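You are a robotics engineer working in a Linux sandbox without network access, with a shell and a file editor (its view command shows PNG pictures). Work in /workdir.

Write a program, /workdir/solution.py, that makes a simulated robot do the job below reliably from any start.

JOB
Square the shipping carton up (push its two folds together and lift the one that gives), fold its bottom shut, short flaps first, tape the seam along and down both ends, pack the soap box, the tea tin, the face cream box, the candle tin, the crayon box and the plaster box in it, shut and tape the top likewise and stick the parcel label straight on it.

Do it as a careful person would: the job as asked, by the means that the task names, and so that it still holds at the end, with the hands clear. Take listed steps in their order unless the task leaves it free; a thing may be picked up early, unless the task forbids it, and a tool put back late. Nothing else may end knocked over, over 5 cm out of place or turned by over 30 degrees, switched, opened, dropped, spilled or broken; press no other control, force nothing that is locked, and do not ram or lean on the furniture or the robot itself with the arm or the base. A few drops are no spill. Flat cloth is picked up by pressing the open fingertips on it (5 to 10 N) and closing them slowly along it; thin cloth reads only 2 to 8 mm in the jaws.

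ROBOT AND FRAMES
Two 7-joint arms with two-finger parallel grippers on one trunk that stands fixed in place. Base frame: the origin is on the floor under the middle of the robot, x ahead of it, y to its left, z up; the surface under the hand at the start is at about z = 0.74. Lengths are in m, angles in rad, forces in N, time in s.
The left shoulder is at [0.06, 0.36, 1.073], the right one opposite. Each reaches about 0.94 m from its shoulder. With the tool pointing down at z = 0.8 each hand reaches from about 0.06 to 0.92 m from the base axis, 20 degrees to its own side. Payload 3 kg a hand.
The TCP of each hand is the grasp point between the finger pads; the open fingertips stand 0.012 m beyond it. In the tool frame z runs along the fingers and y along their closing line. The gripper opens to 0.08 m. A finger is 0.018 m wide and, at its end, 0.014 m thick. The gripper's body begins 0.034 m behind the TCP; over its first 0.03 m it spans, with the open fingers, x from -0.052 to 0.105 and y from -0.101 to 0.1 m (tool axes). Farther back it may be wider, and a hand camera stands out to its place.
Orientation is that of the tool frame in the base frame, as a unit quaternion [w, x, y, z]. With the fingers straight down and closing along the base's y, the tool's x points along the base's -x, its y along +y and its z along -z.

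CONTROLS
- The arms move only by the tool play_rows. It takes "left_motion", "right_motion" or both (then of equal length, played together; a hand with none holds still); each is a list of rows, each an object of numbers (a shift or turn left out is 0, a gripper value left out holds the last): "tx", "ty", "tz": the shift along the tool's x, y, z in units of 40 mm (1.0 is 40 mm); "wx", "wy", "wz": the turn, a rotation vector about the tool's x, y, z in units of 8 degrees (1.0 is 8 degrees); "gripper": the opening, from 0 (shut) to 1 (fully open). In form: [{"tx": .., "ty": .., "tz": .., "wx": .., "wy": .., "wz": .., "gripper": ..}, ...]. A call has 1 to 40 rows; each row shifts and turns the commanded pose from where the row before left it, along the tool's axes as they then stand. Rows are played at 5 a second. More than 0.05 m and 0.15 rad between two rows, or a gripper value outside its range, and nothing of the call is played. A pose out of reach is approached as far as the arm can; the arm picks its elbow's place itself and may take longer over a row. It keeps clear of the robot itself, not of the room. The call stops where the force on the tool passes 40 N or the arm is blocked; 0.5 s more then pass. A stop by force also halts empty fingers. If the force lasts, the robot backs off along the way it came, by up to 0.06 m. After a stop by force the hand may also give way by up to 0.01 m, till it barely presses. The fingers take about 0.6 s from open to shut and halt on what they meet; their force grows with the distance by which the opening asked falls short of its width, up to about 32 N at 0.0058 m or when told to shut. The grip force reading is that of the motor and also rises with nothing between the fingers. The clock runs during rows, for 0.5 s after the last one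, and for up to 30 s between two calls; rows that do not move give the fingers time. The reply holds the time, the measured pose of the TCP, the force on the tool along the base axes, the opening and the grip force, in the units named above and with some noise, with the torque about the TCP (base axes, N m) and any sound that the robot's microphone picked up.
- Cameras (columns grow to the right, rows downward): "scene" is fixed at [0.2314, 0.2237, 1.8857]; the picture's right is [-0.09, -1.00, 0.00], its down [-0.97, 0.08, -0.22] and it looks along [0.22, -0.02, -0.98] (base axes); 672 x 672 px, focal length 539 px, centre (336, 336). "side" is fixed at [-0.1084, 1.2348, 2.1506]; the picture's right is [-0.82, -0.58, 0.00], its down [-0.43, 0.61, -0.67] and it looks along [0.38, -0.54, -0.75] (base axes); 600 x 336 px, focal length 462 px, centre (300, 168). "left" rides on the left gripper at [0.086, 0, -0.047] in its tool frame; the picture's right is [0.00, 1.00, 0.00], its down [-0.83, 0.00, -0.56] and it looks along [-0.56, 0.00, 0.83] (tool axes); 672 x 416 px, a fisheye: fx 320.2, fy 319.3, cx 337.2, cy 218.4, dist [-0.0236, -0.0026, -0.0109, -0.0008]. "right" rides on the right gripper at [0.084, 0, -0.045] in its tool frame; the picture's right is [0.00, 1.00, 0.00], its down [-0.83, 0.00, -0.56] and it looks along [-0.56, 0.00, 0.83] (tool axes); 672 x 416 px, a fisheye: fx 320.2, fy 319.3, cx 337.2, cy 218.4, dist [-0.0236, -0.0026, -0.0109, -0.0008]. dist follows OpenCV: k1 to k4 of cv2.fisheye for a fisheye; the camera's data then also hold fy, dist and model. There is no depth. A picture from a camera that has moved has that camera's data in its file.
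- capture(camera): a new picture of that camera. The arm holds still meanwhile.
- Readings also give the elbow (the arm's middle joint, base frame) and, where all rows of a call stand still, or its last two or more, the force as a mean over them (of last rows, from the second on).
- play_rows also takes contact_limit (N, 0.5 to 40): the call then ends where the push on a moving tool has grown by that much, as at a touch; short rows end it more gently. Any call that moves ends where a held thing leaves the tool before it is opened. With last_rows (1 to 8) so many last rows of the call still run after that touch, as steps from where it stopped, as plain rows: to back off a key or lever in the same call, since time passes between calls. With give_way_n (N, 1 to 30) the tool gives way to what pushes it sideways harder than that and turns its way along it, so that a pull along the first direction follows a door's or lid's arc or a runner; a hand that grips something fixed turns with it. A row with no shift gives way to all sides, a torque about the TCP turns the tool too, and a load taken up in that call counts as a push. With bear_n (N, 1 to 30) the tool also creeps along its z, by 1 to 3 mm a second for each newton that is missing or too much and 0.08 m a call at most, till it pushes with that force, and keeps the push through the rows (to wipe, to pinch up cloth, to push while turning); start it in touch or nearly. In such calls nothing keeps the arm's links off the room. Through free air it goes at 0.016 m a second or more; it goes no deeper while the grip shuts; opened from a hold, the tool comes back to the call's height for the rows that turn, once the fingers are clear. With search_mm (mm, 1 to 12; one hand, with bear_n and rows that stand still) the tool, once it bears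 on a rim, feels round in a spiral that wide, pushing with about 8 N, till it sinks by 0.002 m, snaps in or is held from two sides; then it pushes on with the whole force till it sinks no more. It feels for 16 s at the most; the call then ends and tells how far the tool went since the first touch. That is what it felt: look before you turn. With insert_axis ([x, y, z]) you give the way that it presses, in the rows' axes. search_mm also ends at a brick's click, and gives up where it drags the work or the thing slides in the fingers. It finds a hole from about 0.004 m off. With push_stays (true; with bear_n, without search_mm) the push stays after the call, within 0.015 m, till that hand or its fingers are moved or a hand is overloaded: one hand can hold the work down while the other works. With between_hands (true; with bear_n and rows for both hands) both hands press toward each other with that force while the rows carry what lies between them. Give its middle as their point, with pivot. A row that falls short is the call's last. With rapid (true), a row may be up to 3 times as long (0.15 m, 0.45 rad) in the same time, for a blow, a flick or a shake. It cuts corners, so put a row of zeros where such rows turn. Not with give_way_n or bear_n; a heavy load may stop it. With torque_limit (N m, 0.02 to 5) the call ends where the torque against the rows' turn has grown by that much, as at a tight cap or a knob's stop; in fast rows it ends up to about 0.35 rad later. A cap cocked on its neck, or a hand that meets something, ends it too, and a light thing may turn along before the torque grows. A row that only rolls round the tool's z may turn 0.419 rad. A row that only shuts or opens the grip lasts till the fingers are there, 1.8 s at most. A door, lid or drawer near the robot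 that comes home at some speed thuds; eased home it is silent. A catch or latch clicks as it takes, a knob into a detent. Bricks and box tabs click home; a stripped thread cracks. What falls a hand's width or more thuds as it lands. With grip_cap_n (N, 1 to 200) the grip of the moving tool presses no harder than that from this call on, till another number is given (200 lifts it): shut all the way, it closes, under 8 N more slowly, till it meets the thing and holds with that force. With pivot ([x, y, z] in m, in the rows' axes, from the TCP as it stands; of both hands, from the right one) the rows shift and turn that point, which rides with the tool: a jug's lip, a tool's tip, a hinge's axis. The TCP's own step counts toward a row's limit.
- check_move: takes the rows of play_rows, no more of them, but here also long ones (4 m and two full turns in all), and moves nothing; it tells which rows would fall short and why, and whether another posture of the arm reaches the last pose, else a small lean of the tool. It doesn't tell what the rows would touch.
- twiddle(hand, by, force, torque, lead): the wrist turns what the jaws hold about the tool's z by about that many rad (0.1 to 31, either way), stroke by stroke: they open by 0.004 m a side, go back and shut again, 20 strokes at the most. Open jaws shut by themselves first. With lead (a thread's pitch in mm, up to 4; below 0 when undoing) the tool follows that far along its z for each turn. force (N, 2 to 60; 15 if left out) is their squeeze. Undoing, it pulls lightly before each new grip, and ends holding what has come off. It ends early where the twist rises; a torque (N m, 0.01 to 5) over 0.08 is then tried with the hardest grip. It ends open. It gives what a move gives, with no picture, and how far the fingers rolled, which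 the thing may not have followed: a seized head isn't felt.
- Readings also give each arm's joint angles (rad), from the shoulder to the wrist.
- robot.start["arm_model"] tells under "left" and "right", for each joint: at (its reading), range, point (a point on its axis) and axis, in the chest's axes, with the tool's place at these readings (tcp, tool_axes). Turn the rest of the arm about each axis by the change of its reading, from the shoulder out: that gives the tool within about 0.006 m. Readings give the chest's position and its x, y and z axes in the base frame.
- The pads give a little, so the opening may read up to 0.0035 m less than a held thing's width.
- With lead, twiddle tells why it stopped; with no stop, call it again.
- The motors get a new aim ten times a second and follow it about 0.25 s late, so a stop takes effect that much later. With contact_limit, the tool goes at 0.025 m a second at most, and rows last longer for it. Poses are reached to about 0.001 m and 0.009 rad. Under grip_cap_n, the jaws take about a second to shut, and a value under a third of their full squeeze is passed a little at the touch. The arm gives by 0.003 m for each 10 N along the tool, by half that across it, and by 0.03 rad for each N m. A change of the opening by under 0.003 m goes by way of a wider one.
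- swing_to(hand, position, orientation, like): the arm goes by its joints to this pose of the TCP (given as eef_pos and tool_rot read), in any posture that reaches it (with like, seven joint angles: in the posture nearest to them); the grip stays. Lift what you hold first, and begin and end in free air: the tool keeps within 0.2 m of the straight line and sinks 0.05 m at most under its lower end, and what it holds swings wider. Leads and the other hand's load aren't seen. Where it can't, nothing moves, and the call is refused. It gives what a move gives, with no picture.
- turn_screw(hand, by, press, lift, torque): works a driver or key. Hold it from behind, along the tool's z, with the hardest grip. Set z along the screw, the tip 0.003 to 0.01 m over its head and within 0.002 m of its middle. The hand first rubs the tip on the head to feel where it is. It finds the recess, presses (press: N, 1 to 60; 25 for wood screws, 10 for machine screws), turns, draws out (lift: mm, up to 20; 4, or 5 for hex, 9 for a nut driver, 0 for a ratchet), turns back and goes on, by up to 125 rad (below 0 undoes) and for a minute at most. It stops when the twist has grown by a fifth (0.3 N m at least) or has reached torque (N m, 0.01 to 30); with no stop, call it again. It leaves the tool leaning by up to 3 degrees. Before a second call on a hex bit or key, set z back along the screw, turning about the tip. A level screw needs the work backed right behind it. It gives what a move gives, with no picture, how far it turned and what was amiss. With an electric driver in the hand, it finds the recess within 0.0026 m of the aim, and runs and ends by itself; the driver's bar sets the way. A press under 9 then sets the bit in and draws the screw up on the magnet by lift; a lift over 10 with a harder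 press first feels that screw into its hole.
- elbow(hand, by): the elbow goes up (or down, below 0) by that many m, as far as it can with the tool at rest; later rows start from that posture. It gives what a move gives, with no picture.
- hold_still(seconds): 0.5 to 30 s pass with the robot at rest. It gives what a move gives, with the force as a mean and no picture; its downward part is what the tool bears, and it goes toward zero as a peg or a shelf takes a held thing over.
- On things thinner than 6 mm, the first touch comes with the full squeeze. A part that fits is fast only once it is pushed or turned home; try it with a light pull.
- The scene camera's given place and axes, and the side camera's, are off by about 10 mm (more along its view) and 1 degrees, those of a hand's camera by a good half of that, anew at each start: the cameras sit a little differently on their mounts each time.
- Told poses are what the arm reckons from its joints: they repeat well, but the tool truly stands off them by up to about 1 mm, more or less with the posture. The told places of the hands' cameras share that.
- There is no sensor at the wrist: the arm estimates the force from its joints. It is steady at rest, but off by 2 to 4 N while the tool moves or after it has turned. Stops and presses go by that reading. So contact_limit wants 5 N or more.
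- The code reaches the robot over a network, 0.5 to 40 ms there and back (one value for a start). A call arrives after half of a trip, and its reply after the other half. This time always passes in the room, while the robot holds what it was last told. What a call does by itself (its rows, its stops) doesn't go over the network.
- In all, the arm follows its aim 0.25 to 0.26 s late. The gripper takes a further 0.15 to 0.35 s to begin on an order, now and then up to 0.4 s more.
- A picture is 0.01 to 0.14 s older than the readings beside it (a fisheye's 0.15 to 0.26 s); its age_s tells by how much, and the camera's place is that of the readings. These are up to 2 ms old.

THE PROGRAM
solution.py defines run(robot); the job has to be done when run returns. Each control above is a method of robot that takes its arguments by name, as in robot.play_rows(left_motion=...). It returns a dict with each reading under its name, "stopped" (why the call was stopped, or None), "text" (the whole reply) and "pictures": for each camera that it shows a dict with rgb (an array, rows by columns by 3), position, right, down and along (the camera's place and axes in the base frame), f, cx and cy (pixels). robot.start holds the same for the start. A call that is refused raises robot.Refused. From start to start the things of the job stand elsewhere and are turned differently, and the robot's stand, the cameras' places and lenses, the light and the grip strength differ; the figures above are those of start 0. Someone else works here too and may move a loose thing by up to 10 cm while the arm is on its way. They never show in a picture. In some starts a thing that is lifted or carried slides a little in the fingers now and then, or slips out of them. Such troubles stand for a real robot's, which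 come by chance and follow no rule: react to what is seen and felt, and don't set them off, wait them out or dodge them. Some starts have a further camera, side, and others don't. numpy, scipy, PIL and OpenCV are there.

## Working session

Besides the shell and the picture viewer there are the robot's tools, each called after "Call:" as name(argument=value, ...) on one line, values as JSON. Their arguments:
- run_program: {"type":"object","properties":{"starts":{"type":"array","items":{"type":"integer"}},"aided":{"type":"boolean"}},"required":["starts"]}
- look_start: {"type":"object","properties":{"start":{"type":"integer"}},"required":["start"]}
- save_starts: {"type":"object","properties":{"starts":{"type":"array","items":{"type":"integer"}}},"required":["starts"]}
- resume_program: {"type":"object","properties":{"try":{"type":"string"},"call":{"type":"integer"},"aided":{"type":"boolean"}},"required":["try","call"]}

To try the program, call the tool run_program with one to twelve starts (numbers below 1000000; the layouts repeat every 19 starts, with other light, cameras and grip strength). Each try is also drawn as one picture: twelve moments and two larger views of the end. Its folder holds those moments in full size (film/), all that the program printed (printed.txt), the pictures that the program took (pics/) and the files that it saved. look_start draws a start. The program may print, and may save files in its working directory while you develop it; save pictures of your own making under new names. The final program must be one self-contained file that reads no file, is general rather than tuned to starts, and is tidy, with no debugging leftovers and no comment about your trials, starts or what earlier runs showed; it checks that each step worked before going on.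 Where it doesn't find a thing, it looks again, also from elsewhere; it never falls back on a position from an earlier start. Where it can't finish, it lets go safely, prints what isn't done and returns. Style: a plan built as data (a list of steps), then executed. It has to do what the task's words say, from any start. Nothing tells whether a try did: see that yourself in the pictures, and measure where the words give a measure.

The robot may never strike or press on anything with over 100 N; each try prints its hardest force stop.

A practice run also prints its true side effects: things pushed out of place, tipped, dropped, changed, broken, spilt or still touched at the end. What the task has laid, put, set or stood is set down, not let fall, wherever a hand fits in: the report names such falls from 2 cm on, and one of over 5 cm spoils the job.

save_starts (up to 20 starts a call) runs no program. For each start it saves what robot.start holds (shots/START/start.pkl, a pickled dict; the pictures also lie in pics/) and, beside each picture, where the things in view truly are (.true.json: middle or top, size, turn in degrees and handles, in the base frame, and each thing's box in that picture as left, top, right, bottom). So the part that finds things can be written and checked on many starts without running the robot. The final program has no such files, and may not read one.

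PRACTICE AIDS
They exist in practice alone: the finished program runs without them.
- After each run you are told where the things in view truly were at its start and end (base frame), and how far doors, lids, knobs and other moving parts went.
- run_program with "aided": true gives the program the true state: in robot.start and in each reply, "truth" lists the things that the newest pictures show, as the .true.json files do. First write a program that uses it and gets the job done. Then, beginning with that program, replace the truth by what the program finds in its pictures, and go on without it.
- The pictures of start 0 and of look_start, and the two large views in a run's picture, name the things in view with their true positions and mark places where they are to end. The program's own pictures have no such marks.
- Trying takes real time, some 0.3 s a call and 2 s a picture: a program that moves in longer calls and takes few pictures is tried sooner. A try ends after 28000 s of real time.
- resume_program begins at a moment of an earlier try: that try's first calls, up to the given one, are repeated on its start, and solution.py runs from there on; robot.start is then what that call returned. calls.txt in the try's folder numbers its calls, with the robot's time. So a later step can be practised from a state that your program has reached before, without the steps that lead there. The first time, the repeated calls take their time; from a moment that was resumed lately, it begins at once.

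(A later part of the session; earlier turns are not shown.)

Call:
run_program(starts=[1007,1008,1009,1010,1011,1012,1013,1014])

```text
start 1007: the program ran to its end; ended at 1182 s after 823 calls; force stops 7, the hardest at 59 N; side effects: parcel label is still touched; picture: runs/078_start1007/film.png
truly, at the start (base frame, m): soap box middle [0.54, 0.597, 0.758], turned 8.0 degrees; shipping carton inside top [0.435, 0.255, 0.828], turned -110.0 degrees; tea tin middle [0.64, 0.606, 0.765], turned 25.0 degrees; face cream box middle [0.739, 0.616, 0.765], turned 1.0 degrees; candle tin middle [0.548, 0.511, 0.761], turned -30.0 degrees; crayon box middle [0.648, 0.521, 0.754], turned 3.0 degrees; plaster box middle [0.747, 0.53, 0.757], turned 9.0 degrees; parcel label middle [0.479, -0.321, 0.815], turned -106.0 degrees; shipping carton back top flap middle [0.508, 0.048, 0.752], turned to 0.0 degrees (shut 90.0, open 0.0); shipping carton back wall middle [0.419, 0.08, 0.752], turned to 178.0 degrees (shut 90.0, open 0.0); blue tape gun middle [0.472, -0.166, 0.769], turned 3.0 degrees; shipping carton back bottom flap middle [0.331, 0.111, 0.752], turned to 0.0 degrees (shut 90.0, open 0.0); shipping carton front top flap middle [0.565, 0.208, 0.742], turned to 0.0 degrees (shut 90.0, open 0.0); shipping carton left bottom flap middle [0.404, 0.303, 0.749], turned to 0.0 degrees (shut 90.0, open 0.0); shipping carton left top flap middle [0.573, 0.242, 0.749], turned to 0.0 degrees (shut 90.0, open 0.0); shipping carton left wall middle [0.488, 0.273, 0.749], turned to 2.0 degrees (shut 90.0, open 0.0)
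truly, at the end (base frame, m): shipping carton middle [0.357, 0.229, 0.792], turned 15.0 degrees; soap box middle [0.47, 0.13, 0.761], turned 104.0 degrees; tea tin middle [0.453, 0.208, 0.768], turned 32.0 degrees; face cream box middle [0.284, 0.159, 0.768], turned 1.0 degrees; candle tin middle [0.368, 0.182, 0.76], turned -31.0 degrees; crayon box middle [0.304, 0.083, 0.757], turned -69.0 degrees; plaster box middle [0.389, 0.11, 0.756], turned -76.0 degrees; parcel label middle [0.202, -0.046, 1.053], turned 88.0 degrees; shipping carton left top flap middle [0.304, 0.126, 0.839], turned to 89.8 degrees (shut 90.0, open 0.0); shipping carton front top flap middle [0.368, 0.187, 0.843], turned to 90.1 degrees (shut 90.0, open 0.0); shipping carton left wall middle [0.263, 0.114, 0.792], turned to 88.9 degrees (shut 90.0, open 0.0); shipping carton back top flap middle [0.393, 0.103, 0.843], turned to 90.0 degrees (shut 90.0, open 0.0); shipping carton right top flap middle [0.457, 0.164, 0.839], turned to 89.8 degrees (shut 90.0, open 0.0); shipping carton back wall middle [0.404, 0.061, 0.792], turned to 91.1 degrees (shut 90.0, open 0.0); shipping carton left bottom flap middle [0.304, 0.126, 0.745], turned to 89.7 degrees (shut 90.0, open 0.0); shipping carton front bottom flap middle [0.368, 0.187, 0.742], turned to 90.0 degrees (shut 90.0, open 0.0)
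truly, parts that move: shipping carton back top flap turns from 90 (shut) to 0 (open) degrees: 0 at the start, -86.6 to 90.3 on the way, 90 at the end; shipping carton back wall turns from 90 (shut) to 0 (open) degrees: 178 at the start, 45 to 178 on the way, 91.1 at the end; shipping carton back bottom flap turns from 90 (shut) to 0 (open) degrees: 0 at the start, -1.4 to 90.3 on the way, 90 at the end; shipping carton front top flap turns from 90 (shut) to 0 (open) degrees: 0 at the start, -87.2 to 90.3 on the way, 90.1 at the end; shipping carton left bottom flap turns from 90 (shut) to 0 (open) degrees: 0 at the start, 0 to 127.8 on the way, 89.7 at the end; shipping carton left top flap turns from 90 (shut) to 0 (open) degrees: 0 at the start, -90.2 to 116.5 on the way, 89.8 at the end; shipping carton left wall turns from 90 (shut) to 0 (open) degrees: 2 at the start, 2 to 135 on the way, 88.9 at the end; shipping carton front bottom flap turns from 90 (shut) to 0 (open) degrees: 0 at the start, -2.8 to 90.3 on the way, 90 at the end
Trouble in the step 'pack the plaster box': the plaster box is not between the fingers
Trouble in the step 'pack the plaster box': stopped (right hand): the arm was blocked; the commanded pose is now the measured one
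Trouble in the step 'pack the plaster box': stopped (right hand): the force on the tool passed its limit at 40 N (the readings are from after the stop); the commanded pose is now the measured one
Trouble in the step 'check the label': the label is not to be seen
Trouble in the step 'check the label': the label is not to be seen
Trouble in the step 'check the label': the label is not to be seen
Trouble in the step 'check the label': the label is not to be seen
Trouble in the step 'check the label': the label is not to be seen
Trouble in the step 'check the label': the label is not to be seen
Not done: check the label

start 1008: the program ran to its end; ended at 880 s after 530 calls; force stops 0; side effects: none; picture: runs/078_start1008/film.png
truly, at the start (base frame, m): shipping carton middle [0.384, 0.177, 0.742], turned -74.0 degrees; soap box middle [0.531, 0.447, 0.758], turned 127.0 degrees; shipping carton inside top [0.341, 0.165, 0.828], turned -74.0 degrees; tea tin middle [0.474, 0.53, 0.765], turned 144.0 degrees; face cream box middle [0.418, 0.612, 0.765], turned 120.0 degrees; candle tin middle [0.602, 0.496, 0.761], turned 89.0 degrees; crayon box middle [0.545, 0.579, 0.754], turned 122.0 degrees; plaster box middle [0.489, 0.661, 0.757], turned 128.0 degrees; parcel label middle [0.494, -0.325, 0.815], turned -91.0 degrees; shipping carton back top flap middle [0.52, 0.038, 0.752], turned to 0.0 degrees (shut 90.0, open 0.0); shipping carton back wall middle [0.43, 0.013, 0.752], turned to 178.0 degrees (shut 90.0, open 0.0); shipping carton front top flap middle [0.475, 0.202, 0.742], turned to 0.0 degrees (shut 90.0, open 0.0); shipping carton left top flap middle [0.462, 0.235, 0.749], turned to 0.0 degrees (shut 90.0, open 0.0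); shipping carton left wall middle [0.375, 0.211, 0.749], turned to 2.0 degrees (shut 90.0, open 0.0); shipping carton back bottom flap middle [0.339, -0.012, 0.752], turned to 0.0 degrees (shut 90.0, open 0.0); shipping carton front bottom flap middle [0.294, 0.152, 0.742], turned to 0.0 degrees (shut 90.0, open 0.0)
truly, at the end (base frame, m): shipping carton middle [0.372, 0.217, 0.792], turned 16.0 degrees; soap box middle [0.488, 0.118, 0.761], turned 104.0 degrees; shipping carton inside top [0.396, 0.134, 0.748], turned 16.0 degrees; tea tin middle [0.469, 0.195, 0.768], turned 155.0 degrees; face cream box middle [0.301, 0.147, 0.768], turned 92.0 degrees; candle tin middle [0.386, 0.167, 0.76], turned 90.0 degrees; crayon box middle [0.322, 0.068, 0.757], turned 114.0 degrees; plaster box middle [0.405, 0.093, 0.756], turned 106.0 degrees; parcel label middle [0.404, 0.096, 0.845], turned -75.0 degrees; shipping carton front top flap middle [0.384, 0.176, 0.843], turned to 90.1 degrees (shut 90.0, open 0.0); shipping carton left top flap middle [0.322, 0.113, 0.839], turned to 89.8 degrees (shut 90.0, open 0.0); shipping carton back top flap middle [0.412, 0.093, 0.843], turned to 90.1 degrees (shut 90.0, open 0.0); shipping carton right top flap middle [0.474, 0.155, 0.839], turned to 89.8 degrees (shut 90.0, open 0.0); shipping carton left wall middle [0.281, 0.1, 0.792], turned to 88.5 degrees (shut 90.0, open 0.0); shipping carton back wall middle [0.424, 0.051, 0.792], turned to 91.5 degrees (shut 90.0, open 0.0); shipping carton right wall middle [0.515, 0.168, 0.792], turned to 88.5 degrees (shut 90.0, open 0.0)
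truly, parts that move: shipping carton back top flap turns from 90 (shut) to 0 (open) degrees: 0 at the start, -85.9 to 90.3 on the way, 90.1 at the end; shipping carton back wall turns from 90 (shut) to 0 (open) degrees: 178 at the start, 45.5 to 178 on the way, 91.5 at the end; shipping carton front top flap turns from 90 (shut) to 0 (open) degrees: 0 at the start, -86.5 to 90.3 on the way, 90.1 at the end; shipping carton left top flap turns from 90 (shut) to 0 (open) degrees: 0 at the start, -89.6 to 118.3 on the way, 89.8 at the end; shipping carton left wall turns from 90 (shut) to 0 (open) degrees: 2 at the start, 2 to 134.5 on the way, 88.5 at the end; shipping carton back bottom flap turns from 90 (shut) to 0 (open) degrees: 0 at the start, -1.4 to 90.3 on the way, 90 at the end; shipping carton front bottom flap turns from 90 (shut) to 0 (open) degrees: 0 at the start, -2.2 to 90.3 on the way, 90 at the end; shipping carton right bottom flap turns from 90 (shut) to 0 (open) degrees: -0 at the start, -0 to 127.3 on the way, 89.7 at the end
The parcel is packed, taped and labelled.

start 1009: the program ran to its end; ended at 891 s after 552 calls; force stops 0; side effects: none; picture: runs/078_start1009/film.png
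truly, at the start (base frame, m): shipping carton middle [0.635, 0.011, 0.742], turned -85.0 degrees; soap box middle [0.483, 0.234, 0.758], turned 100.0 degrees; shipping carton inside top [0.591, 0.006, 0.828], turned -85.0 degrees; tea tin middle [0.471, 0.333, 0.765], turned 117.0 degrees; face cream box middle [0.459, 0.432, 0.765], turned 93.0 degrees; candle tin middle [0.568, 0.244, 0.761], turned 62.0 degrees; crayon box middle [0.557, 0.343, 0.754], turned 95.0 degrees; plaster box middle [0.545, 0.443, 0.757], turned 101.0 degrees; parcel label middle [0.625, -0.524, 0.815], turned -88.0 degrees; shipping carton back bottom flap middle [0.558, -0.167, 0.752], turned to 0.0 degrees (shut 90.0, open 0.0); shipping carton back wall middle [0.651, -0.159, 0.752], turned to 178.0 degrees (shut 90.0, open 0.0); picking tray middle [0.514, 0.338, 0.747], turned 97.0 degrees; shipping carton back top flap middle [0.745, -0.15, 0.752], turned to 0.0 degrees (shut 90.0, open 0.0); blue tape gun middle [0.617, -0.361, 0.769], turned -4.0 degrees; shipping carton front bottom flap middle [0.542, 0.002, 0.742], turned to 0.0 degrees (shut 90.0, open 0.0); shipping carton left bottom flap middle [0.542, 0.037, 0.749], turned to 0.0 degrees (shut 90.0, open 0.0)
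truly, at the end (base frame, m): shipping carton middle [0.545, 0.105, 0.792], turned -4.0 degrees; soap box middle [0.623, -0.026, 0.761], turned 86.0 degrees; shipping carton inside top [0.539, 0.019, 0.748], turned -4.0 degrees; tea tin middle [0.631, 0.054, 0.768], turned 122.0 degrees; face cream box middle [0.453, 0.063, 0.768], turned 73.0 degrees; candle tin middle [0.542, 0.052, 0.76], turned 9.0 degrees; crayon box middle [0.447, -0.014, 0.757], turned 86.0 degrees; plaster box middle [0.535, -0.022, 0.756], turned 86.0 degrees; parcel label middle [0.534, -0.024, 0.845], turned -94.0 degrees; shipping carton back top flap middle [0.537, -0.025, 0.843], turned to 90.1 degrees (shut 90.0, open 0.0); shipping carton front top flap middle [0.542, 0.062, 0.843], turned to 90.1 degrees (shut 90.0, open 0.0); shipping carton left top flap middle [0.461, 0.024, 0.839], turned to 89.8 degrees (shut 90.0, open 0.0); shipping carton back wall middle [0.534, -0.068, 0.792], turned to 90.4 degrees (shut 90.0, open 0.0); shipping carton left wall middle [0.418, 0.026, 0.792], turned to 89.6 degrees (shut 90.0, open 0.0); shipping carton right top flap middle [0.618, 0.013, 0.839], turned to 89.8 degrees (shut 90.0, open 0.0); shipping carton back bottom flap middle [0.537, -0.025, 0.742], turned to 90.0 degrees (shut 90.0, open 0.0)
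truly, parts that move: shipping carton back bottom flap turns from 90 (shut) to 0 (open) degrees: 0 at the start, -1.4 to 90.3 on the way, 90 at the end; shipping carton back wall turns from 90 (shut) to 0 (open) degrees: 178 at the start, 45 to 178 on the way, 90.4 at the end; shipping carton back top flap turns from 90 (shut) to 0 (open) degrees: 0 at the start, -85.2 to 90.3 on the way, 90.1 at the end; shipping carton front bottom flap turns from 90 (shut) to 0 (open) degrees: 0 at the start, -1.4 to 90.3 on the way, 90 at the end; shipping carton left bottom flap turns from 90 (shut) to 0 (open) degrees: 0 at the start, 0 to 125 on the way, 89.7 at the end; shipping carton left wall turns from 90 (shut) to 0 (open) degrees: 2 at the start, 2 to 135 on the way, 89.6 at the end; shipping carton left top flap turns from 90 (shut) to 0 (open) degrees: 0 at the start, -90.2 to 117.7 on the way, 89.8 at the end; shipping carton front top flap turns from 90 (shut) to 0 (open) degrees: 0 at the start, -87.1 to 90.3 on the way, 90.1 at the end
Trouble in the step 'pack the soap box': stopped in row 2 (left hand): the held thing left the tool; the commanded pose is now the measured one
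Trouble in the step 'set the top's short flaps upright': the right arm finds no clear way
The parcel is packed, taped and labelled.

start 1010: the program ran to its end; ended at 970 s after 591 calls; force stops 0; side effects: none; picture: runs/078_start1010/film.png
truly, at the start (base frame, m): shipping carton middle [0.599, 0.059, 0.742], turned -82.0 degrees; soap box middle [0.561, 0.328, 0.758], turned 59.0 degrees; shipping carton inside top [0.555, 0.053, 0.828], turned -82.0 degrees; tea tin middle [0.617, 0.41, 0.765], turned 76.0 degrees; face cream box middle [0.674, 0.493, 0.765], turned 52.0 degrees; candle tin middle [0.632, 0.279, 0.761], turned 21.0 degrees; crayon box middle [0.688, 0.362, 0.754], turned 54.0 degrees; plaster box middle [0.745, 0.445, 0.757], turned 60.0 degrees; parcel label middle [0.691, -0.48, 0.815], turned -80.0 degrees; shipping carton back bottom flap middle [0.53, -0.123, 0.752], turned to 0.0 degrees (shut 90.0, open 0.0); shipping carton back wall middle [0.623, -0.109, 0.752], turned to 178.0 degrees (shut 90.0, open 0.0); shipping carton right bottom flap middle [0.539, -0.157, 0.745], turned to -0.0 degrees (shut 90.0, open 0.0); shipping carton right wall middle [0.628, -0.144, 0.745], turned to 2.0 degrees (shut 90.0, open 0.0); shipping carton back top flap middle [0.716, -0.096, 0.752], turned to 0.0 degrees (shut 90.0, open 0.0); blue tape gun middle [0.673, -0.297, 0.769], turned 11.0 degrees; shipping carton front bottom flap middle [0.506, 0.046, 0.742], turned to 0.0 degrees (shut 90.0, open 0.0)
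truly, at the end (base frame, m): shipping carton middle [0.582, 0.12, 0.792], turned -6.0 degrees; soap box middle [0.652, -0.016, 0.761], turned 82.0 degrees; shipping carton inside top [0.573, 0.034, 0.748], turned -6.0 degrees; tea tin middle [0.663, 0.065, 0.768], turned 95.0 degrees; face cream box middle [0.489, 0.084, 0.768], turned -20.0 degrees; candle tin middle [0.575, 0.07, 0.76], turned 119.0 degrees; crayon box middle [0.479, 0.002, 0.757], turned 86.0 degrees; plaster box middle [0.566, -0.006, 0.756], turned 84.0 degrees; parcel label middle [0.565, -0.004, 0.846], turned -96.0 degrees; shipping carton back top flap middle [0.57, -0.01, 0.844], turned to 89.2 degrees (shut 90.0, open 0.0); shipping carton front top flap middle [0.578, 0.077, 0.844], turned to 89.3 degrees (shut 90.0, open 0.0); shipping carton left top flap middle [0.495, 0.043, 0.839], turned to 89.7 degrees (shut 90.0, open 0.0); shipping carton back wall middle [0.565, -0.053, 0.792], turned to 90.7 degrees (shut 90.0, open 0.0); shipping carton left wall middle [0.452, 0.047, 0.792], turned to 89.3 degrees (shut 90.0, open 0.0); shipping carton right top flap middle [0.652, 0.025, 0.839], turned to 89.7 degrees (shut 90.0, open 0.0); shipping carton back bottom flap middle [0.57, -0.01, 0.742], turned to 90.0 degrees (shut 90.0, open 0.0)
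truly, parts that move: shipping carton back bottom flap turns from 90 (shut) to 0 (open) degrees: 0 at the start, -1.1 to 90.3 on the way, 90 at the end; shipping carton back wall turns from 90 (shut) to 0 (open) degrees: 178 at the start, 45 to 178 on the way, 90.7 at the end; shipping carton right bottom flap turns from 90 (shut) to 0 (open) degrees: -0 at the start, -0 to 128.8 on the way, 89.7 at the end; shipping carton right wall turns from 90 (shut) to 0 (open) degrees: 2 at the start, 2 to 135 on the way, 89.3 at the end; shipping carton back top flap turns from 90 (shut) to 0 (open) degrees: 0 at the start, -84.9 to 90.3 on the way, 89.2 at the end; shipping carton front bottom flap turns from 90 (shut) to 0 (open) degrees: 0 at the start, -2.1 to 90.3 on the way, 90 at the end; shipping carton left bottom flap turns from 90 (shut) to 0 (open) degrees: 0 at the start, 0 to 125.9 on the way, 89.7 at the end; shipping carton left wall turns from 90 (shut) to 0 (open) degrees: 2 at the start, 2 to 135 on the way, 89.3 at the end
Trouble in the step 'pack the face cream box': the face cream box is not between the fingers
Trouble in the step 'check the top's tape': no tape is seen on the seam
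Not done: tape the top's seam

start 1011: the program ran to its end; ended at 848 s after 529 calls; force stops 0; side effects: none; picture: runs/078_start1011/film.png
truly, at the start (base frame, m): shipping carton middle [0.602, 0.168, 0.742], turned -97.0 degrees; soap box middle [0.665, 0.491, 0.758], turned 11.0 degrees; shipping carton inside top [0.558, 0.173, 0.828], turned -97.0 degrees; tea tin middle [0.764, 0.504, 0.765], turned 28.0 degrees; face cream box middle [0.863, 0.518, 0.765], turned 4.0 degrees; candle tin middle [0.677, 0.405, 0.761], turned -27.0 degrees; crayon box middle [0.776, 0.419, 0.754], turned 6.0 degrees; plaster box middle [0.875, 0.433, 0.757], turned 12.0 degrees; parcel label middle [0.722, -0.429, 0.815], turned -79.0 degrees; shipping carton back bottom flap middle [0.488, 0.01, 0.752], turned to 0.0 degrees (shut 90.0, open 0.0); shipping carton back wall middle [0.582, -0.001, 0.752], turned to 178.0 degrees (shut 90.0, open 0.0); shipping carton left bottom flap middle [0.517, 0.213, 0.749], turned to 0.0 degrees (shut 90.0, open 0.0); shipping carton front bottom flap middle [0.509, 0.179, 0.742], turned to 0.0 degrees (shut 90.0, open 0.0); shipping carton back top flap middle [0.675, -0.012, 0.752], turned to 0.0 degrees (shut 90.0, open 0.0); shipping carton left wall middle [0.606, 0.203, 0.749], turned to 2.0 degrees (shut 90.0, open 0.0); shipping carton front top flap middle [0.695, 0.156, 0.742], turned to 0.0 degrees (shut 90.0, open 0.0)
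truly, at the end (base frame, m): shipping carton middle [0.581, 0.118, 0.792], turned -7.0 degrees; soap box middle [0.651, -0.015, 0.761], turned -99.0 degrees; shipping carton inside top [0.57, 0.032, 0.748], turned -7.0 degrees; tea tin middle [0.663, 0.061, 0.768], turned 38.0 degrees; face cream box middle [0.491, 0.089, 0.768], turned 64.0 degrees; candle tin middle [0.576, 0.071, 0.76], turned -20.0 degrees; crayon box middle [0.478, 0.009, 0.757], turned 83.0 degrees; plaster box middle [0.566, -0.006, 0.756], turned -97.0 degrees; parcel label middle [0.557, -0.007, 0.845], turned -97.0 degrees; shipping carton back top flap middle [0.567, -0.012, 0.843], turned to 90.1 degrees (shut 90.0, open 0.0); shipping carton front top flap middle [0.576, 0.075, 0.843], turned to 90.1 degrees (shut 90.0, open 0.0); shipping carton left top flap middle [0.494, 0.042, 0.839], turned to 89.8 degrees (shut 90.0, open 0.0); shipping carton back wall middle [0.562, -0.055, 0.792], turned to 91.1 degrees (shut 90.0, open 0.0); shipping carton left wall middle [0.451, 0.047, 0.792], turned to 88.9 degrees (shut 90.0, open 0.0); shipping carton right top flap middle [0.649, 0.021, 0.839], turned to 89.8 degrees (shut 90.0, open 0.0); shipping carton left bottom flap middle [0.494, 0.042, 0.745], turned to 89.7 degrees (shut 90.0, open 0.0)
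truly, parts that move: shipping carton back bottom flap turns from 90 (shut) to 0 (open) degrees: 0 at the start, -1 to 90.3 on the way, 90 at the end; shipping carton back wall turns from 90 (shut) to 0 (open) degrees: 178 at the start, 45 to 178 on the way, 91.1 at the end; shipping carton left bottom flap turns from 90 (shut) to 0 (open) degrees: 0 at the start, 0 to 123.6 on the way, 89.7 at the end; shipping carton front bottom flap turns from 90 (shut) to 0 (open) degrees: 0 at the start, -1 to 90.3 on the way, 90 at the end; shipping carton back top flap turns from 90 (shut) to 0 (open) degrees: 0 at the start, -85 to 90.3 on the way, 90.1 at the end; shipping carton left wall turns from 90 (shut) to 0 (open) degrees: 2 at the start, 2 to 135 on the way, 88.9 at the end; shipping carton front top flap turns from 90 (shut) to 0 (open) degrees: 0 at the start, -85 to 90.3 on the way, 90.1 at the end; shipping carton left top flap turns from 90 (shut) to 0 (open) degrees: 0 at the start, -89.6 to 113.9 on the way, 89.8 at the end
Trouble in the step 'pack the plaster box': the plaster box is not between the fingers
The parcel is packed, taped and labelled.

start 1012: the program ran to its end; ended at 1086 s after 643 calls; force stops 0; side effects: none; picture: runs/078_start1012/film.png
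truly, at the start (base frame, m): shipping carton middle [0.583, 0.26, 0.742], turned -90.0 degrees; soap box middle [0.706, 0.693, 0.758], turned -45.0 degrees; shipping carton inside top [0.538, 0.26, 0.828], turned -90.0 degrees; tea tin middle [0.773, 0.619, 0.765], turned -28.0 degrees; face cream box middle [0.84, 0.545, 0.765], turned -52.0 degrees; candle tin middle [0.642, 0.635, 0.761], turned -83.0 degrees; crayon box middle [0.709, 0.561, 0.754], turned -50.0 degrees; plaster box middle [0.776, 0.487, 0.757], turned -44.0 degrees; parcel label middle [0.632, -0.28, 0.815], turned -90.0 degrees; shipping carton back wall middle [0.583, 0.09, 0.752], turned to 178.0 degrees (shut 90.0, open 0.0); shipping carton back bottom flap middle [0.489, 0.09, 0.752], turned to 0.0 degrees (shut 90.0, open 0.0); blue tape gun middle [0.598, -0.125, 0.769], turned 0.0 degrees; shipping carton back top flap middle [0.677, 0.09, 0.752], turned to 0.0 degrees (shut 90.0, open 0.0); shipping carton left bottom flap middle [0.493, 0.295, 0.749], turned to 0.0 degrees (shut 90.0, open 0.0); shipping carton front bottom flap middle [0.489, 0.26, 0.742], turned to 0.0 degrees (shut 90.0, open 0.0); shipping carton left wall middle [0.583, 0.295, 0.749], turned to 2.0 degrees (shut 90.0, open 0.0)
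truly, at the end (base frame, m): shipping carton middle [0.537, 0.168, 0.792], turned 1.0 degrees; soap box middle [0.626, 0.045, 0.761], turned -89.0 degrees; shipping carton inside top [0.539, 0.081, 0.748], turned 1.0 degrees; tea tin middle [0.626, 0.122, 0.768], turned -36.0 degrees; face cream box middle [0.45, 0.118, 0.768], turned -12.0 degrees; candle tin middle [0.537, 0.118, 0.76], turned -82.0 degrees; crayon box middle [0.452, 0.038, 0.757], turned -82.0 degrees; plaster box middle [0.538, 0.041, 0.756], turned -90.0 degrees; parcel label middle [0.538, 0.043, 0.845], turned -90.0 degrees; shipping carton back top flap middle [0.543, 0.038, 0.843], turned to 90.1 degrees (shut 90.0, open 0.0); shipping carton left top flap middle [0.462, 0.08, 0.839], turned to 89.8 degrees (shut 90.0, open 0.0); shipping carton front top flap middle [0.538, 0.125, 0.843], turned to 90.1 degrees (shut 90.0, open 0.0); shipping carton back wall middle [0.544, -0.006, 0.792], turned to 91.0 degrees (shut 90.0, open 0.0); shipping carton left wall middle [0.419, 0.078, 0.792], turned to 89.0 degrees (shut 90.0, open 0.0); shipping carton right top flap middle [0.619, 0.082, 0.839], turned to 89.8 degrees (shut 90.0, open 0.0); shipping carton left bottom flap middle [0.462, 0.08, 0.745], turned to 89.7 degrees (shut 90.0, open 0.0)
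truly, parts that move: shipping carton back wall turns from 90 (shut) to 0 (open) degrees: 178 at the start, 45 to 178 on the way, 91 at the end; shipping carton back bottom flap turns from 90 (shut) to 0 (open) degrees: 0 at the start, -1.2 to 90.3 on the way, 90 at the end; shipping carton back top flap turns from 90 (shut) to 0 (open) degrees: 0 at the start, -86 to 90.3 on the way, 90.1 at the end; shipping carton left bottom flap turns from 90 (shut) to 0 (open) degrees: 0 at the start, 0 to 128 on the way, 89.7 at the end; shipping carton front bottom flap turns from 90 (shut) to 0 (open) degrees: 0 at the start, -1.4 to 90.3 on the way, 90 at the end; shipping carton left wall turns from 90 (shut) to 0 (open) degrees: 2 at the start, 2 to 135 on the way, 89 at the end; shipping carton left top flap turns from 90 (shut) to 0 (open) degrees: 0 at the start, -90.5 to 115.9 on the way, 89.8 at the end; shipping carton right bottom flap turns from 90 (shut) to 0 (open) degrees: -0 at the start, -0 to 123.6 on the way, 89.7 at the end
Trouble in the step 'start the tape on the bottom's far end': stopped in row 6 (right hand): the arm was blocked (forearm on something outside); the commanded pose is now the measured one
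Trouble in the step 'check the bottom's tape': no tape is seen on the far end
Trouble in the step 'start the tape on the bottom's far end': stopped in row 10 (right hand): the held thing left the tool; the commanded pose is now the measured one
Trouble in the step 'pack the tea tin': stopped in row 2 (left hand): the held thing left the tool; the commanded pose is now the measured one
The parcel is packed, taped and labelled.

start 1013: the program ran to its end; ended at 872 s after 508 calls; force stops 1, the hardest at 40 N; side effects: none; picture: runs/078_start1013/film.png
truly, at the start (base frame, m): shipping carton middle [0.483, 0.16, 0.742], turned -90.0 degrees; soap box middle [0.446, 0.473, 0.758], turned 41.0 degrees; shipping carton inside top [0.438, 0.16, 0.828], turned -90.0 degrees; tea tin middle [0.525, 0.534, 0.765], turned 58.0 degrees; face cream box middle [0.604, 0.595, 0.765], turned 34.0 degrees; candle tin middle [0.498, 0.405, 0.761], turned 3.0 degrees; crayon box middle [0.577, 0.466, 0.754], turned 36.0 degrees; plaster box middle [0.656, 0.527, 0.757], turned 42.0 degrees; parcel label middle [0.532, -0.38, 0.815], turned -90.0 degrees; shipping carton back wall middle [0.483, -0.01, 0.752], turned to 178.0 degrees (shut 90.0, open 0.0); picking tray middle [0.551, 0.5, 0.747], turned 38.0 degrees; shipping carton back bottom flap middle [0.389, -0.01, 0.752], turned to 0.0 degrees (shut 90.0, open 0.0); shipping carton back top flap middle [0.577, -0.01, 0.752], turned to 0.0 degrees (shut 90.0, open 0.0); shipping carton left wall middle [0.483, 0.195, 0.749], turned to 2.0 degrees (shut 90.0, open 0.0); shipping carton right wall middle [0.483, -0.045, 0.745], turned to 2.0 degrees (shut 90.0, open 0.0); shipping carton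 front bottom flap middle [0.389, 0.16, 0.742], turned to 0.0 degrees (shut 90.0, open 0.0)
truly, at the end (base frame, m): shipping carton middle [0.394, 0.224, 0.792], turned 12.0 degrees; soap box middle [0.503, 0.119, 0.761], turned 101.0 degrees; shipping carton inside top [0.412, 0.139, 0.748], turned 12.0 degrees; tea tin middle [0.493, 0.195, 0.768], turned 59.0 degrees; face cream box middle [0.331, 0.158, 0.768], turned -3.0 degrees; candle tin middle [0.405, 0.173, 0.76], turned -75.0 degrees; crayon box middle [0.334, 0.084, 0.757], turned 102.0 degrees; plaster box middle [0.42, 0.1, 0.756], turned 102.0 degrees; parcel label middle [0.421, 0.102, 0.845], turned -78.0 degrees; shipping carton front top flap middle [0.403, 0.182, 0.843], turned to 90.1 degrees (shut 90.0, open 0.0); shipping carton left top flap middle [0.338, 0.125, 0.839], turned to 89.9 degrees (shut 90.0, open 0.0); shipping carton back top flap middle [0.427, 0.098, 0.843], turned to 90.1 degrees (shut 90.0, open 0.0); shipping carton right top flap middle [0.492, 0.155, 0.839], turned to 89.9 degrees (shut 90.0, open 0.0); shipping carton left wall middle [0.296, 0.114, 0.792], turned to 88.0 degrees (shut 90.0, open 0.0); shipping carton back wall middle [0.436, 0.055, 0.792], turned to 92.0 degrees (shut 90.0, open 0.0); shipping carton right wall middle [0.534, 0.165, 0.792], turned to 88.0 degrees (shut 90.0, open 0.0)
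truly, parts that move: shipping carton back wall turns from 90 (shut) to 0 (open) degrees: 178 at the start, 45 to 178 on the way, 92 at the end; shipping carton back bottom flap turns from 90 (shut) to 0 (open) degrees: 0 at the start, -1.4 to 90.3 on the way, 90 at the end; shipping carton back top flap turns from 90 (shut) to 0 (open) degrees: 0 at the start, -86.4 to 90.3 on the way, 90.1 at the end; shipping carton left wall turns from 90 (shut) to 0 (open) degrees: 2 at the start, 2 to 107.6 on the way, 88 at the end; shipping carton right wall turns from 90 (shut) to 0 (open) degrees: 2 at the start, 2 to 135 on the way, 88 at the end; shipping carton front bottom flap turns from 90 (shut) to 0 (open) degrees: 0 at the start, -1.4 to 90.3 on the way, 90 at the end; shipping carton right bottom flap turns from 90 (shut) to 0 (open) degrees: -0 at the start, -0 to 126.6 on the way, 89.7 at the end; shipping carton front top flap turns from 90 (shut) to 0 (open) degrees: 0 at the start, -86.5 to 90.3 on the way, 90.1 at the end
Trouble in the step 'square the carton up': stopped in row 18 (right hand): the force on the tool passed its limit at 40 N (the readings are from after the stop); the commanded pose is now the measured one
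The parcel is packed, taped and labelled.

start 1014: the program ran to its end; ended at 835 s after 507 calls; force stops 2, the hardest at 40 N; side effects: none; picture: runs/078_start1014/film.png
truly, at the start (base frame, m): shipping carton middle [0.531, 0.157, 0.742], turned -74.0 degrees; soap box middle [0.704, 0.499, 0.758], turned -141.0 degrees; shipping carton inside top [0.488, 0.145, 0.828], turned -74.0 degrees; tea tin middle [0.623, 0.44, 0.765], turned -124.0 degrees; face cream box middle [0.543, 0.381, 0.765], turned -148.0 degrees; candle tin middle [0.653, 0.569, 0.761], turned -179.0 degrees; crayon box middle [0.573, 0.51, 0.754], turned -146.0 degrees; plaster box middle [0.492, 0.451, 0.757], turned -140.0 degrees; parcel label middle [0.61, -0.374, 0.815], turned -102.0 degrees; shipping carton back top flap middle [0.667, 0.018, 0.752], turned to 0.0 degrees (shut 90.0, open 0.0); carton leaflet middle [0.846, -0.057, 0.873], turned -93.0 degrees; shipping carton back wall middle [0.577, -0.007, 0.752], turned to 178.0 degrees (shut 90.0, open 0.0); shipping carton back bottom flap middle [0.486, -0.032, 0.752], turned to 0.0 degrees (shut 90.0, open 0.0); shipping carton right bottom flap middle [0.5, -0.065, 0.745], turned to -0.0 degrees (shut 90.0, open 0.0); shipping carton front top flap middle [0.621, 0.182, 0.742], turned to 0.0 degrees (shut 90.0, open 0.0); blue tape gun middle [0.542, -0.2, 0.769], turned 1.0 degrees
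truly, at the end (base frame, m): shipping carton middle [0.409, 0.228, 0.792], turned 11.0 degrees; soap box middle [0.519, 0.123, 0.761], turned -80.0 degrees; shipping carton inside top [0.426, 0.143, 0.748], turned 11.0 degrees; tea tin middle [0.505, 0.205, 0.768], turned -104.0 degrees; face cream box middle [0.333, 0.173, 0.768], turned 85.0 degrees; candle tin middle [0.42, 0.184, 0.76], turned 177.0 degrees; crayon box middle [0.347, 0.089, 0.757], turned -79.0 degrees; plaster box middle [0.435, 0.107, 0.756], turned -79.0 degrees; parcel label middle [0.429, 0.101, 0.845], turned -78.0 degrees; shipping carton front top flap middle [0.417, 0.185, 0.843], turned to 90.0 degrees (shut 90.0, open 0.0); shipping carton left top flap middle [0.35, 0.128, 0.839], turned to 89.8 degrees (shut 90.0, open 0.0); shipping carton back top flap middle [0.436, 0.1, 0.843], turned to 90.0 degrees (shut 90.0, open 0.0); shipping carton right top flap middle [0.504, 0.158, 0.839], turned to 89.8 degrees (shut 90.0, open 0.0); shipping carton back wall middle [0.445, 0.058, 0.792], turned to 90.7 degrees (shut 90.0, open 0.0); shipping carton left wall middle [0.307, 0.119, 0.792], turned to 89.3 degrees (shut 90.0, open 0.0); shipping carton right wall middle [0.546, 0.167, 0.792], turned to 89.3 degrees (shut 90.0, open 0.0)
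truly, parts that move: shipping carton back top flap turns from 90 (shut) to 0 (open) degrees: 0 at the start, -84.6 to 90.3 on the way, 90 at the end; shipping carton back wall turns from 90 (shut) to 0 (open) degrees: 178 at the start, 45 to 178 on the way, 90.7 at the end; shipping carton back bottom flap turns from 90 (shut) to 0 (open) degrees: 0 at the start, -1 to 90.3 on the way, 90 at the end; shipping carton right bottom flap turns from 90 (shut) to 0 (open) degrees: -0 at the start, -0 to 125.6 on the way, 89.7 at the end; shipping carton front top flap turns from 90 (shut) to 0 (open) degrees: 0 at the start, -86.6 to 90.3 on the way, 90 at the end; shipping carton front bottom flap turns from 90 (shut) to 0 (open) degrees: 0 at the start, 0 to 90.3 on the way, 90 at the end; shipping carton left wall turns from 90 (shut) to 0 (open) degrees: 2 at the start, 2 to 107.1 on the way, 89.3 at the end; shipping carton left top flap turns from 90 (shut) to 0 (open) degrees: 0 at the start, -88.8 to 110.8 on the way, 89.8 at the end
Trouble in the step 'square the carton up': stopped in row 18 (right hand): the force on the tool passed its limit at 40 N (the readings are from after the stop); the commanded pose is now the measured one
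The parcel is packed, taped and labelled.
```

```bash
cd /workdir; for s in 1007 1010 1012; do ls runs/078_start$s; ls runs/078_start$s/film; ls runs/078_start$s/pics/*.png | wc -l; done; ls runs/078_start1007/pics/*.png | sort -t/ -k4 -n | tail -75 | head -30 | xargs -n1 basename | tr '\n' ' '; cat dev/mont.py
```

```text
calls.txt
film
film.png
pics
printed.txt
solution.py
00_0s.png
01_58s.png
02_97s.png
03_157s.png
04_222s.png
05_307s.png
06_383s.png
07_529s.png
08_730s.png
09_900s.png
10_1053s.png
11_1182s.png
179
calls.txt
film
film.png
pics
printed.txt
solution.py
00_0s.png
01_45s.png
02_86s.png
03_115s.png
04_183s.png
05_230s.png
06_323s.png
07_400s.png
08_552s.png
09_682s.png
10_892s.png
11_970s.png
112
calls.txt
film
film.png
pics
printed.txt
solution.py
00_0s.png
01_64s.png
02_89s.png
03_139s.png
04_190s.png
05_265s.png
06_334s.png
07_480s.png
08_597s.png
09_822s.png
10_973s.png
11_1086s.png
116
617_left.png 618_right.png 621_right.png 630_left.png 642_left.png 675_left.png 676_right.png 678_left.png 679_right.png 684_left.png 685_right.png 689_left.png 690_right.png 702_left.png 703_right.png 711_left.png 712_right.png 715_left.png 716_right.png 718_left.png 719_right.png 723_left.png 724_right.png 728_left.png 729_right.png 736_left.png 737_right.png 746_left.png 747_right.png 750_left.png #!/usr/bin/env python3
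"""mont.py out cols scale gamma files..."""
import sys, numpy as np
from PIL import Image, ImageDraw
out,cols,sc,gam=sys.argv[1],int(sys.argv[2]),float(sys.argv[3]),float(sys.argv[4])
ims=[]
for f in sys.argv[5:]:
    crop=None
    if ':' in f: f,c=f.split(':'); crop=tuple(map(int,c.split(',')))
    im=Image.open(f).convert('RGB')
    if crop: im=im.crop(crop)
    im=im.resize((int(im.width*sc),int(im.height*sc)),Image.LANCZOS)
    im=Image.fromarray((255*(np.asarray(im)/255.)**gam).astype('uint8'))
    ImageDraw.Draw(im).text((3,3),f.split('/')[-1],fill=(255,255,0)); ims.append(im)
w=max(i.width for i in ims);h=max(i.height for i in ims)
W=Image.new('RGB',(w*min(cols,len(ims)),h*((len(ims)+cols-1)//cols)))
for i,im in enumerate(ims): W.paste(im,(w*(i%cols),h*(i//cols)))
W.save('/workdir/pics/'+out+'.png')
```

View /workdir/runs/078_start1007/film.png

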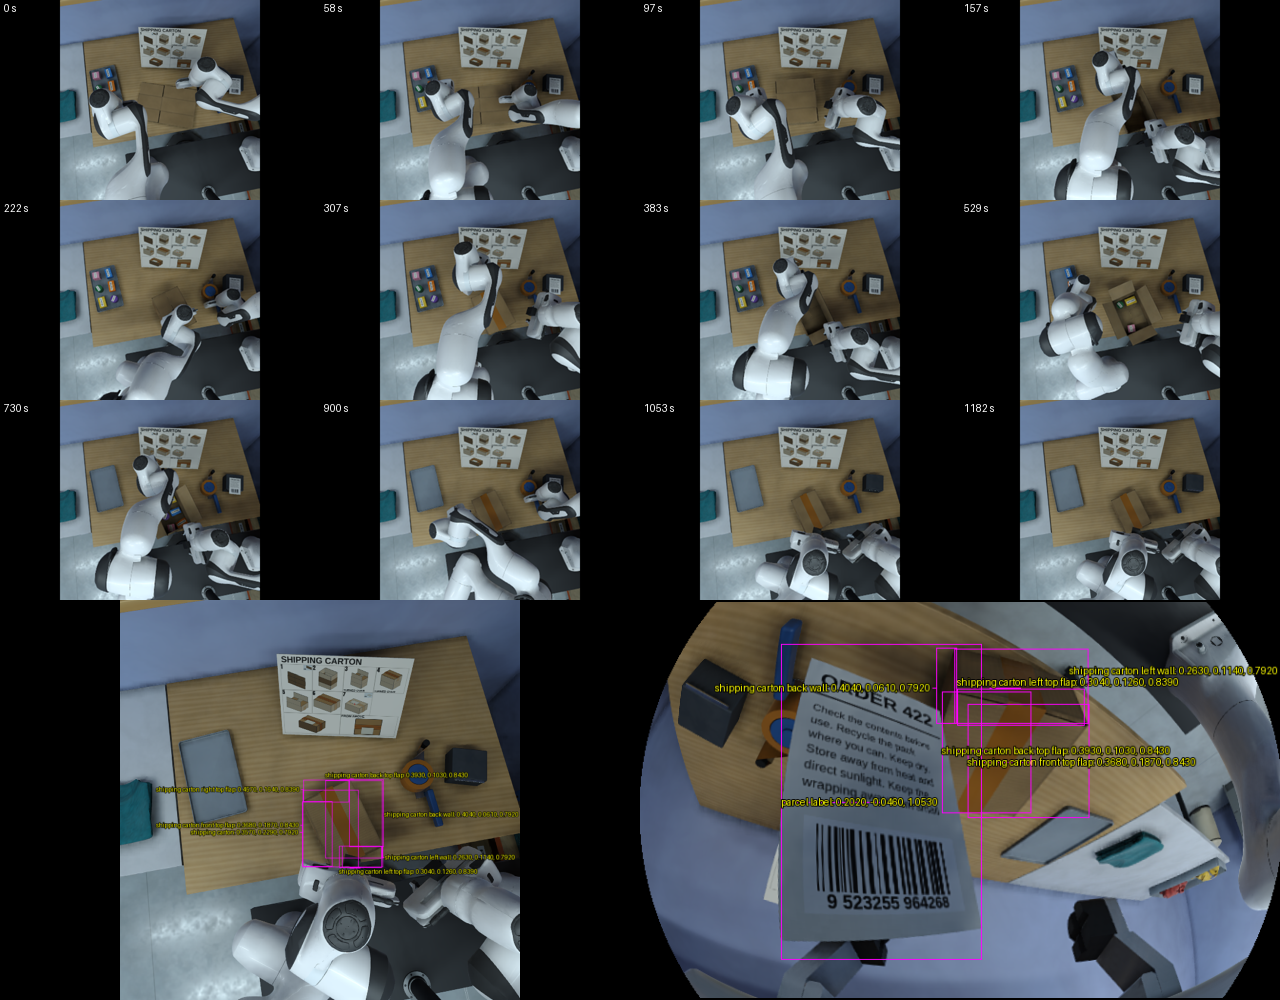

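```bash
cd /workdir && d=runs/078_start1007/pics; python3 dev/mont.py m 2 .9 .7 $d/621_right.png $d/630_left.png $d/642_left.png $d/675_left.png; awk '$1>=605 && $1<=665' runs/078_start1007/calls.txt | tr '\n' ';'; dev/lg 072_start57 36 36
```

```text
605 979.0 s play_rows;606 980.3 s play_rows;607 981.0 s play_rows;608 981.7 s play_rows;609 982.6 s play_rows;610 983.5 s play_rows;611 985.4 s play_rows;612 986.8 s play_rows;613 987.7 s play_rows;614 988.4 s play_rows;615 989.3 s play_rows;616 990.0 s play_rows;617 990.7 s play_rows;618 992.5 s play_rows;619 993.4 s play_rows;620 994.9 s play_rows;621 995.9 s hold_still;622 995.9 s capture;623 995.9 s capture;624 998.1 s hold_still;625 998.1 s capture;626 998.1 s capture;627 1000.1 s play_rows;628 1001.2 s play_rows;629 1002.2 s hold_still;630 1002.2 s capture;631 1002.2 s capture;632 1003.6 s play_rows;633 1004.7 s play_rows;634 1005.7 s hold_still;635 1005.7 s capture;636 1005.7 s capture;637 1010.2 s play_rows;638 1012.0 s play_rows;639 1013.1 s swing_to;640 1014.0 s play_rows;641 1015.0 s hold_still;642 1016.0 s hold_still;643 1018.2 s play_rows;644 1019.2 s hold_still;645 1019.2 s capture;646 1019.2 s capture;647 1020.5 s play_rows;648 1021.2 s play_rows;649 1023.6 s play_rows;650 1024.6 s hold_still;651 1025.6 s hold_still;652 1026.3 s play_rows;653 1027.3 s hold_still;654 1027.3 s capture;655 1027.3 s capture;656 1030.7 s play_rows;657 1031.7 s hold_still;658 1031.7 s capture;659 1031.8 s capture;660 1033.9 s hold_still;661 1033.9 s capture;662 1033.9 s capture;663 1036.1 s play_rows;664 1037.3 s play_rows;665 1038.3 s hold_still;--- 072_start57
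== 36 lay it on the carton (call 623,cpu 151,14:00)
 #624 play10 t=987.0 L(.426,.116,.920) F(0,4,2) o20.0 | 
 #625 play4 t=988.3 L(.427,.117,.865) F(1,3,0) o20.0 | 
 #626 play2 t=989.2 L(.427,.117,.860) F(-1,-1,4) o20.0 | 
 #627 play1 t=990.1 L(.427,.117,.860) F(-2,1,6) o20.2 M.1 | 
 #628 play1 t=991.2 R(.344,.095,.875) F(0,-2,0) o16.4 | parcel=385,103,860,-74,15 
 #629 play10 t=993.7 R(.302,.022,.938) F(-1,-1,1) o16.4 | parcel=381,102,845,-74,0 
```

View /workdir/pics/m.png

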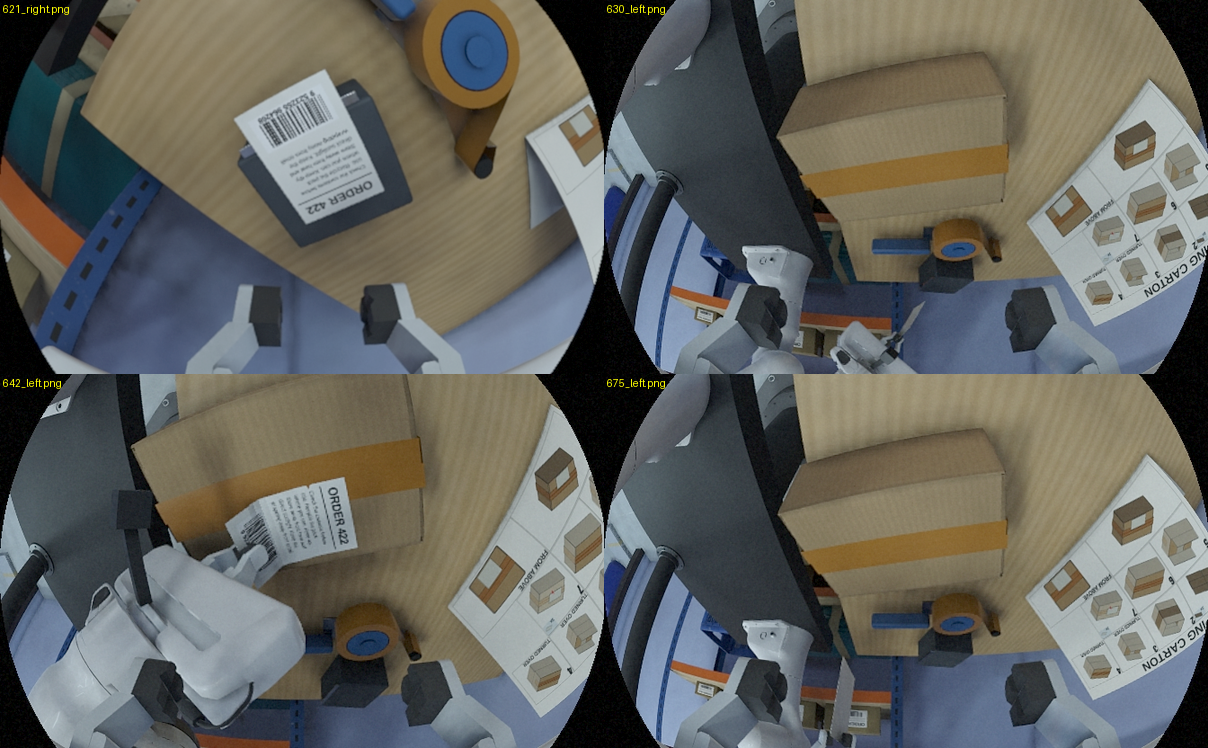

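```bash
cd /workdir; awk '$1>=578 && $1<=606' runs/078_start1007/calls.txt | tr '\n' ';'; echo; for d in runs/06[5-9]* runs/07[0-2]*; do [ -f $d/log.txt ] && awk '/^== /{k=($3=="lay" && $4=="it")} k' $d/log.txt | grep -E "L\(" | tail -1 | cut -c1-80; done; ls runs/078_start1010/pics/*.png | xargs -n1 basename | sort -n | tail -32 | tr '\n' ' '
```

```text
578 937.8 s play_rows;579 938.8 s hold_still;580 938.8 s capture;581 940.6 s play_rows;582 942.0 s swing_to;583 943.4 s swing_to;584 945.6 s swing_to;585 946.5 s play_rows;586 948.6 s play_rows;587 950.6 s play_rows;588 951.6 s hold_still;589 951.6 s capture;590 954.4 s play_rows;591 956.5 s play_rows;592 957.4 s play_rows;593 958.3 s play_rows;594 960.8 s play_rows;595 963.8 s play_rows;596 965.8 s swing_to;597 969.2 s swing_to;598 970.1 s play_rows;599 971.3 s play_rows;600 974.2 s play_rows;601 974.9 s play_rows;602 975.8 s play_rows;603 976.5 s play_rows;604 977.2 s play_rows;605 979.0 s play_rows;606 980.3 s play_rows;
  #454 play1 t=783.3 L(0.476,0.107,0.860) F(0,-0,3) o19.9 |  
  #469 play2 t=787.1 L(0.434,0.094,0.860) F(-2,-0,8) o20.7 M-0.1 |  
  #497 play2 t=876.1 L(0.425,0.108,0.860) F(-1,0,4) o19.5 | C=353,218,792,15,90 
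  #452 play13 t=755.7 L(0.534,0.052,1.060) F(1,-1,-2) o29.7 |  
  #465 play1 t=777.0 L(0.584,0.002,0.860) F(-1,1,8) o19.6 |  
  #551 play1 t=980.2 L(0.513,0.057,0.860) F(-2,1,5) o20.1 M0.0 |  
  #564 play1 t=894.1 L(0.445,0.099,0.860) F(-0,0,3) o19.6 |  
  #438 play1 t=859.2 L(0.590,-0.020,0.861) F(-1,-1,6) o20.2 M-0.0 |  
  #525 play1 t=1039.7 L(0.433,0.118,0.860) F(-1,-0,9) o20.0 |  
  #534 play1 t=1008.3 L(0.570,-0.025,0.860) F(-2,1,9) o20.2 M0.1 |  
  #467 play1 t=886.9 L(0.598,-0.019,0.860) F(-1,1,4) o19.6 |  
  #450 play1 t=897.7 L(0.471,0.100,0.861) F(-2,0,6) o19.8 |  
  #533 play1 t=1017.0 L(0.480,0.063,0.860) F(-2,1,6) o19.8 |  
  #544 play2 t=879.9 L(0.436,0.111,0.860) F(-0,0,2) o20.3 M-0.1 |  
  #627 play1 t=990.1 L(0.427,0.117,0.860) F(-2,1,6) o20.2 M0.1 |  
  #597 play1 t=944.8 L(0.580,-0.031,0.860) F(-1,1,4) o20.2 M-0.0 |  
  #539 play1 t=859.4 L(0.600,-0.017,0.860) F(-2,1,7) o20.2 M0.0 |  
  #524 play2 t=856.0 L(0.461,0.108,0.861) F(-0,-1,2) o20.3 M-0.0 |  
410_left.png 415_right.png 423_left.png 432_left.png 433_right.png 443_left.png 444_right.png 452_left.png 453_right.png 470_right.png 473_right.png 511_right.png 514_left.png 515_right.png 518_left.png 519_right.png 524_left.png 525_right.png 542_right.png 545_right.png 579_right.png 582_left.png 583_right.png 587_left.png 588_right.png 591_right.png 600_left.png 607_left.png 637_left.png 638_right.png 640_left.png 641_right.png 
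```

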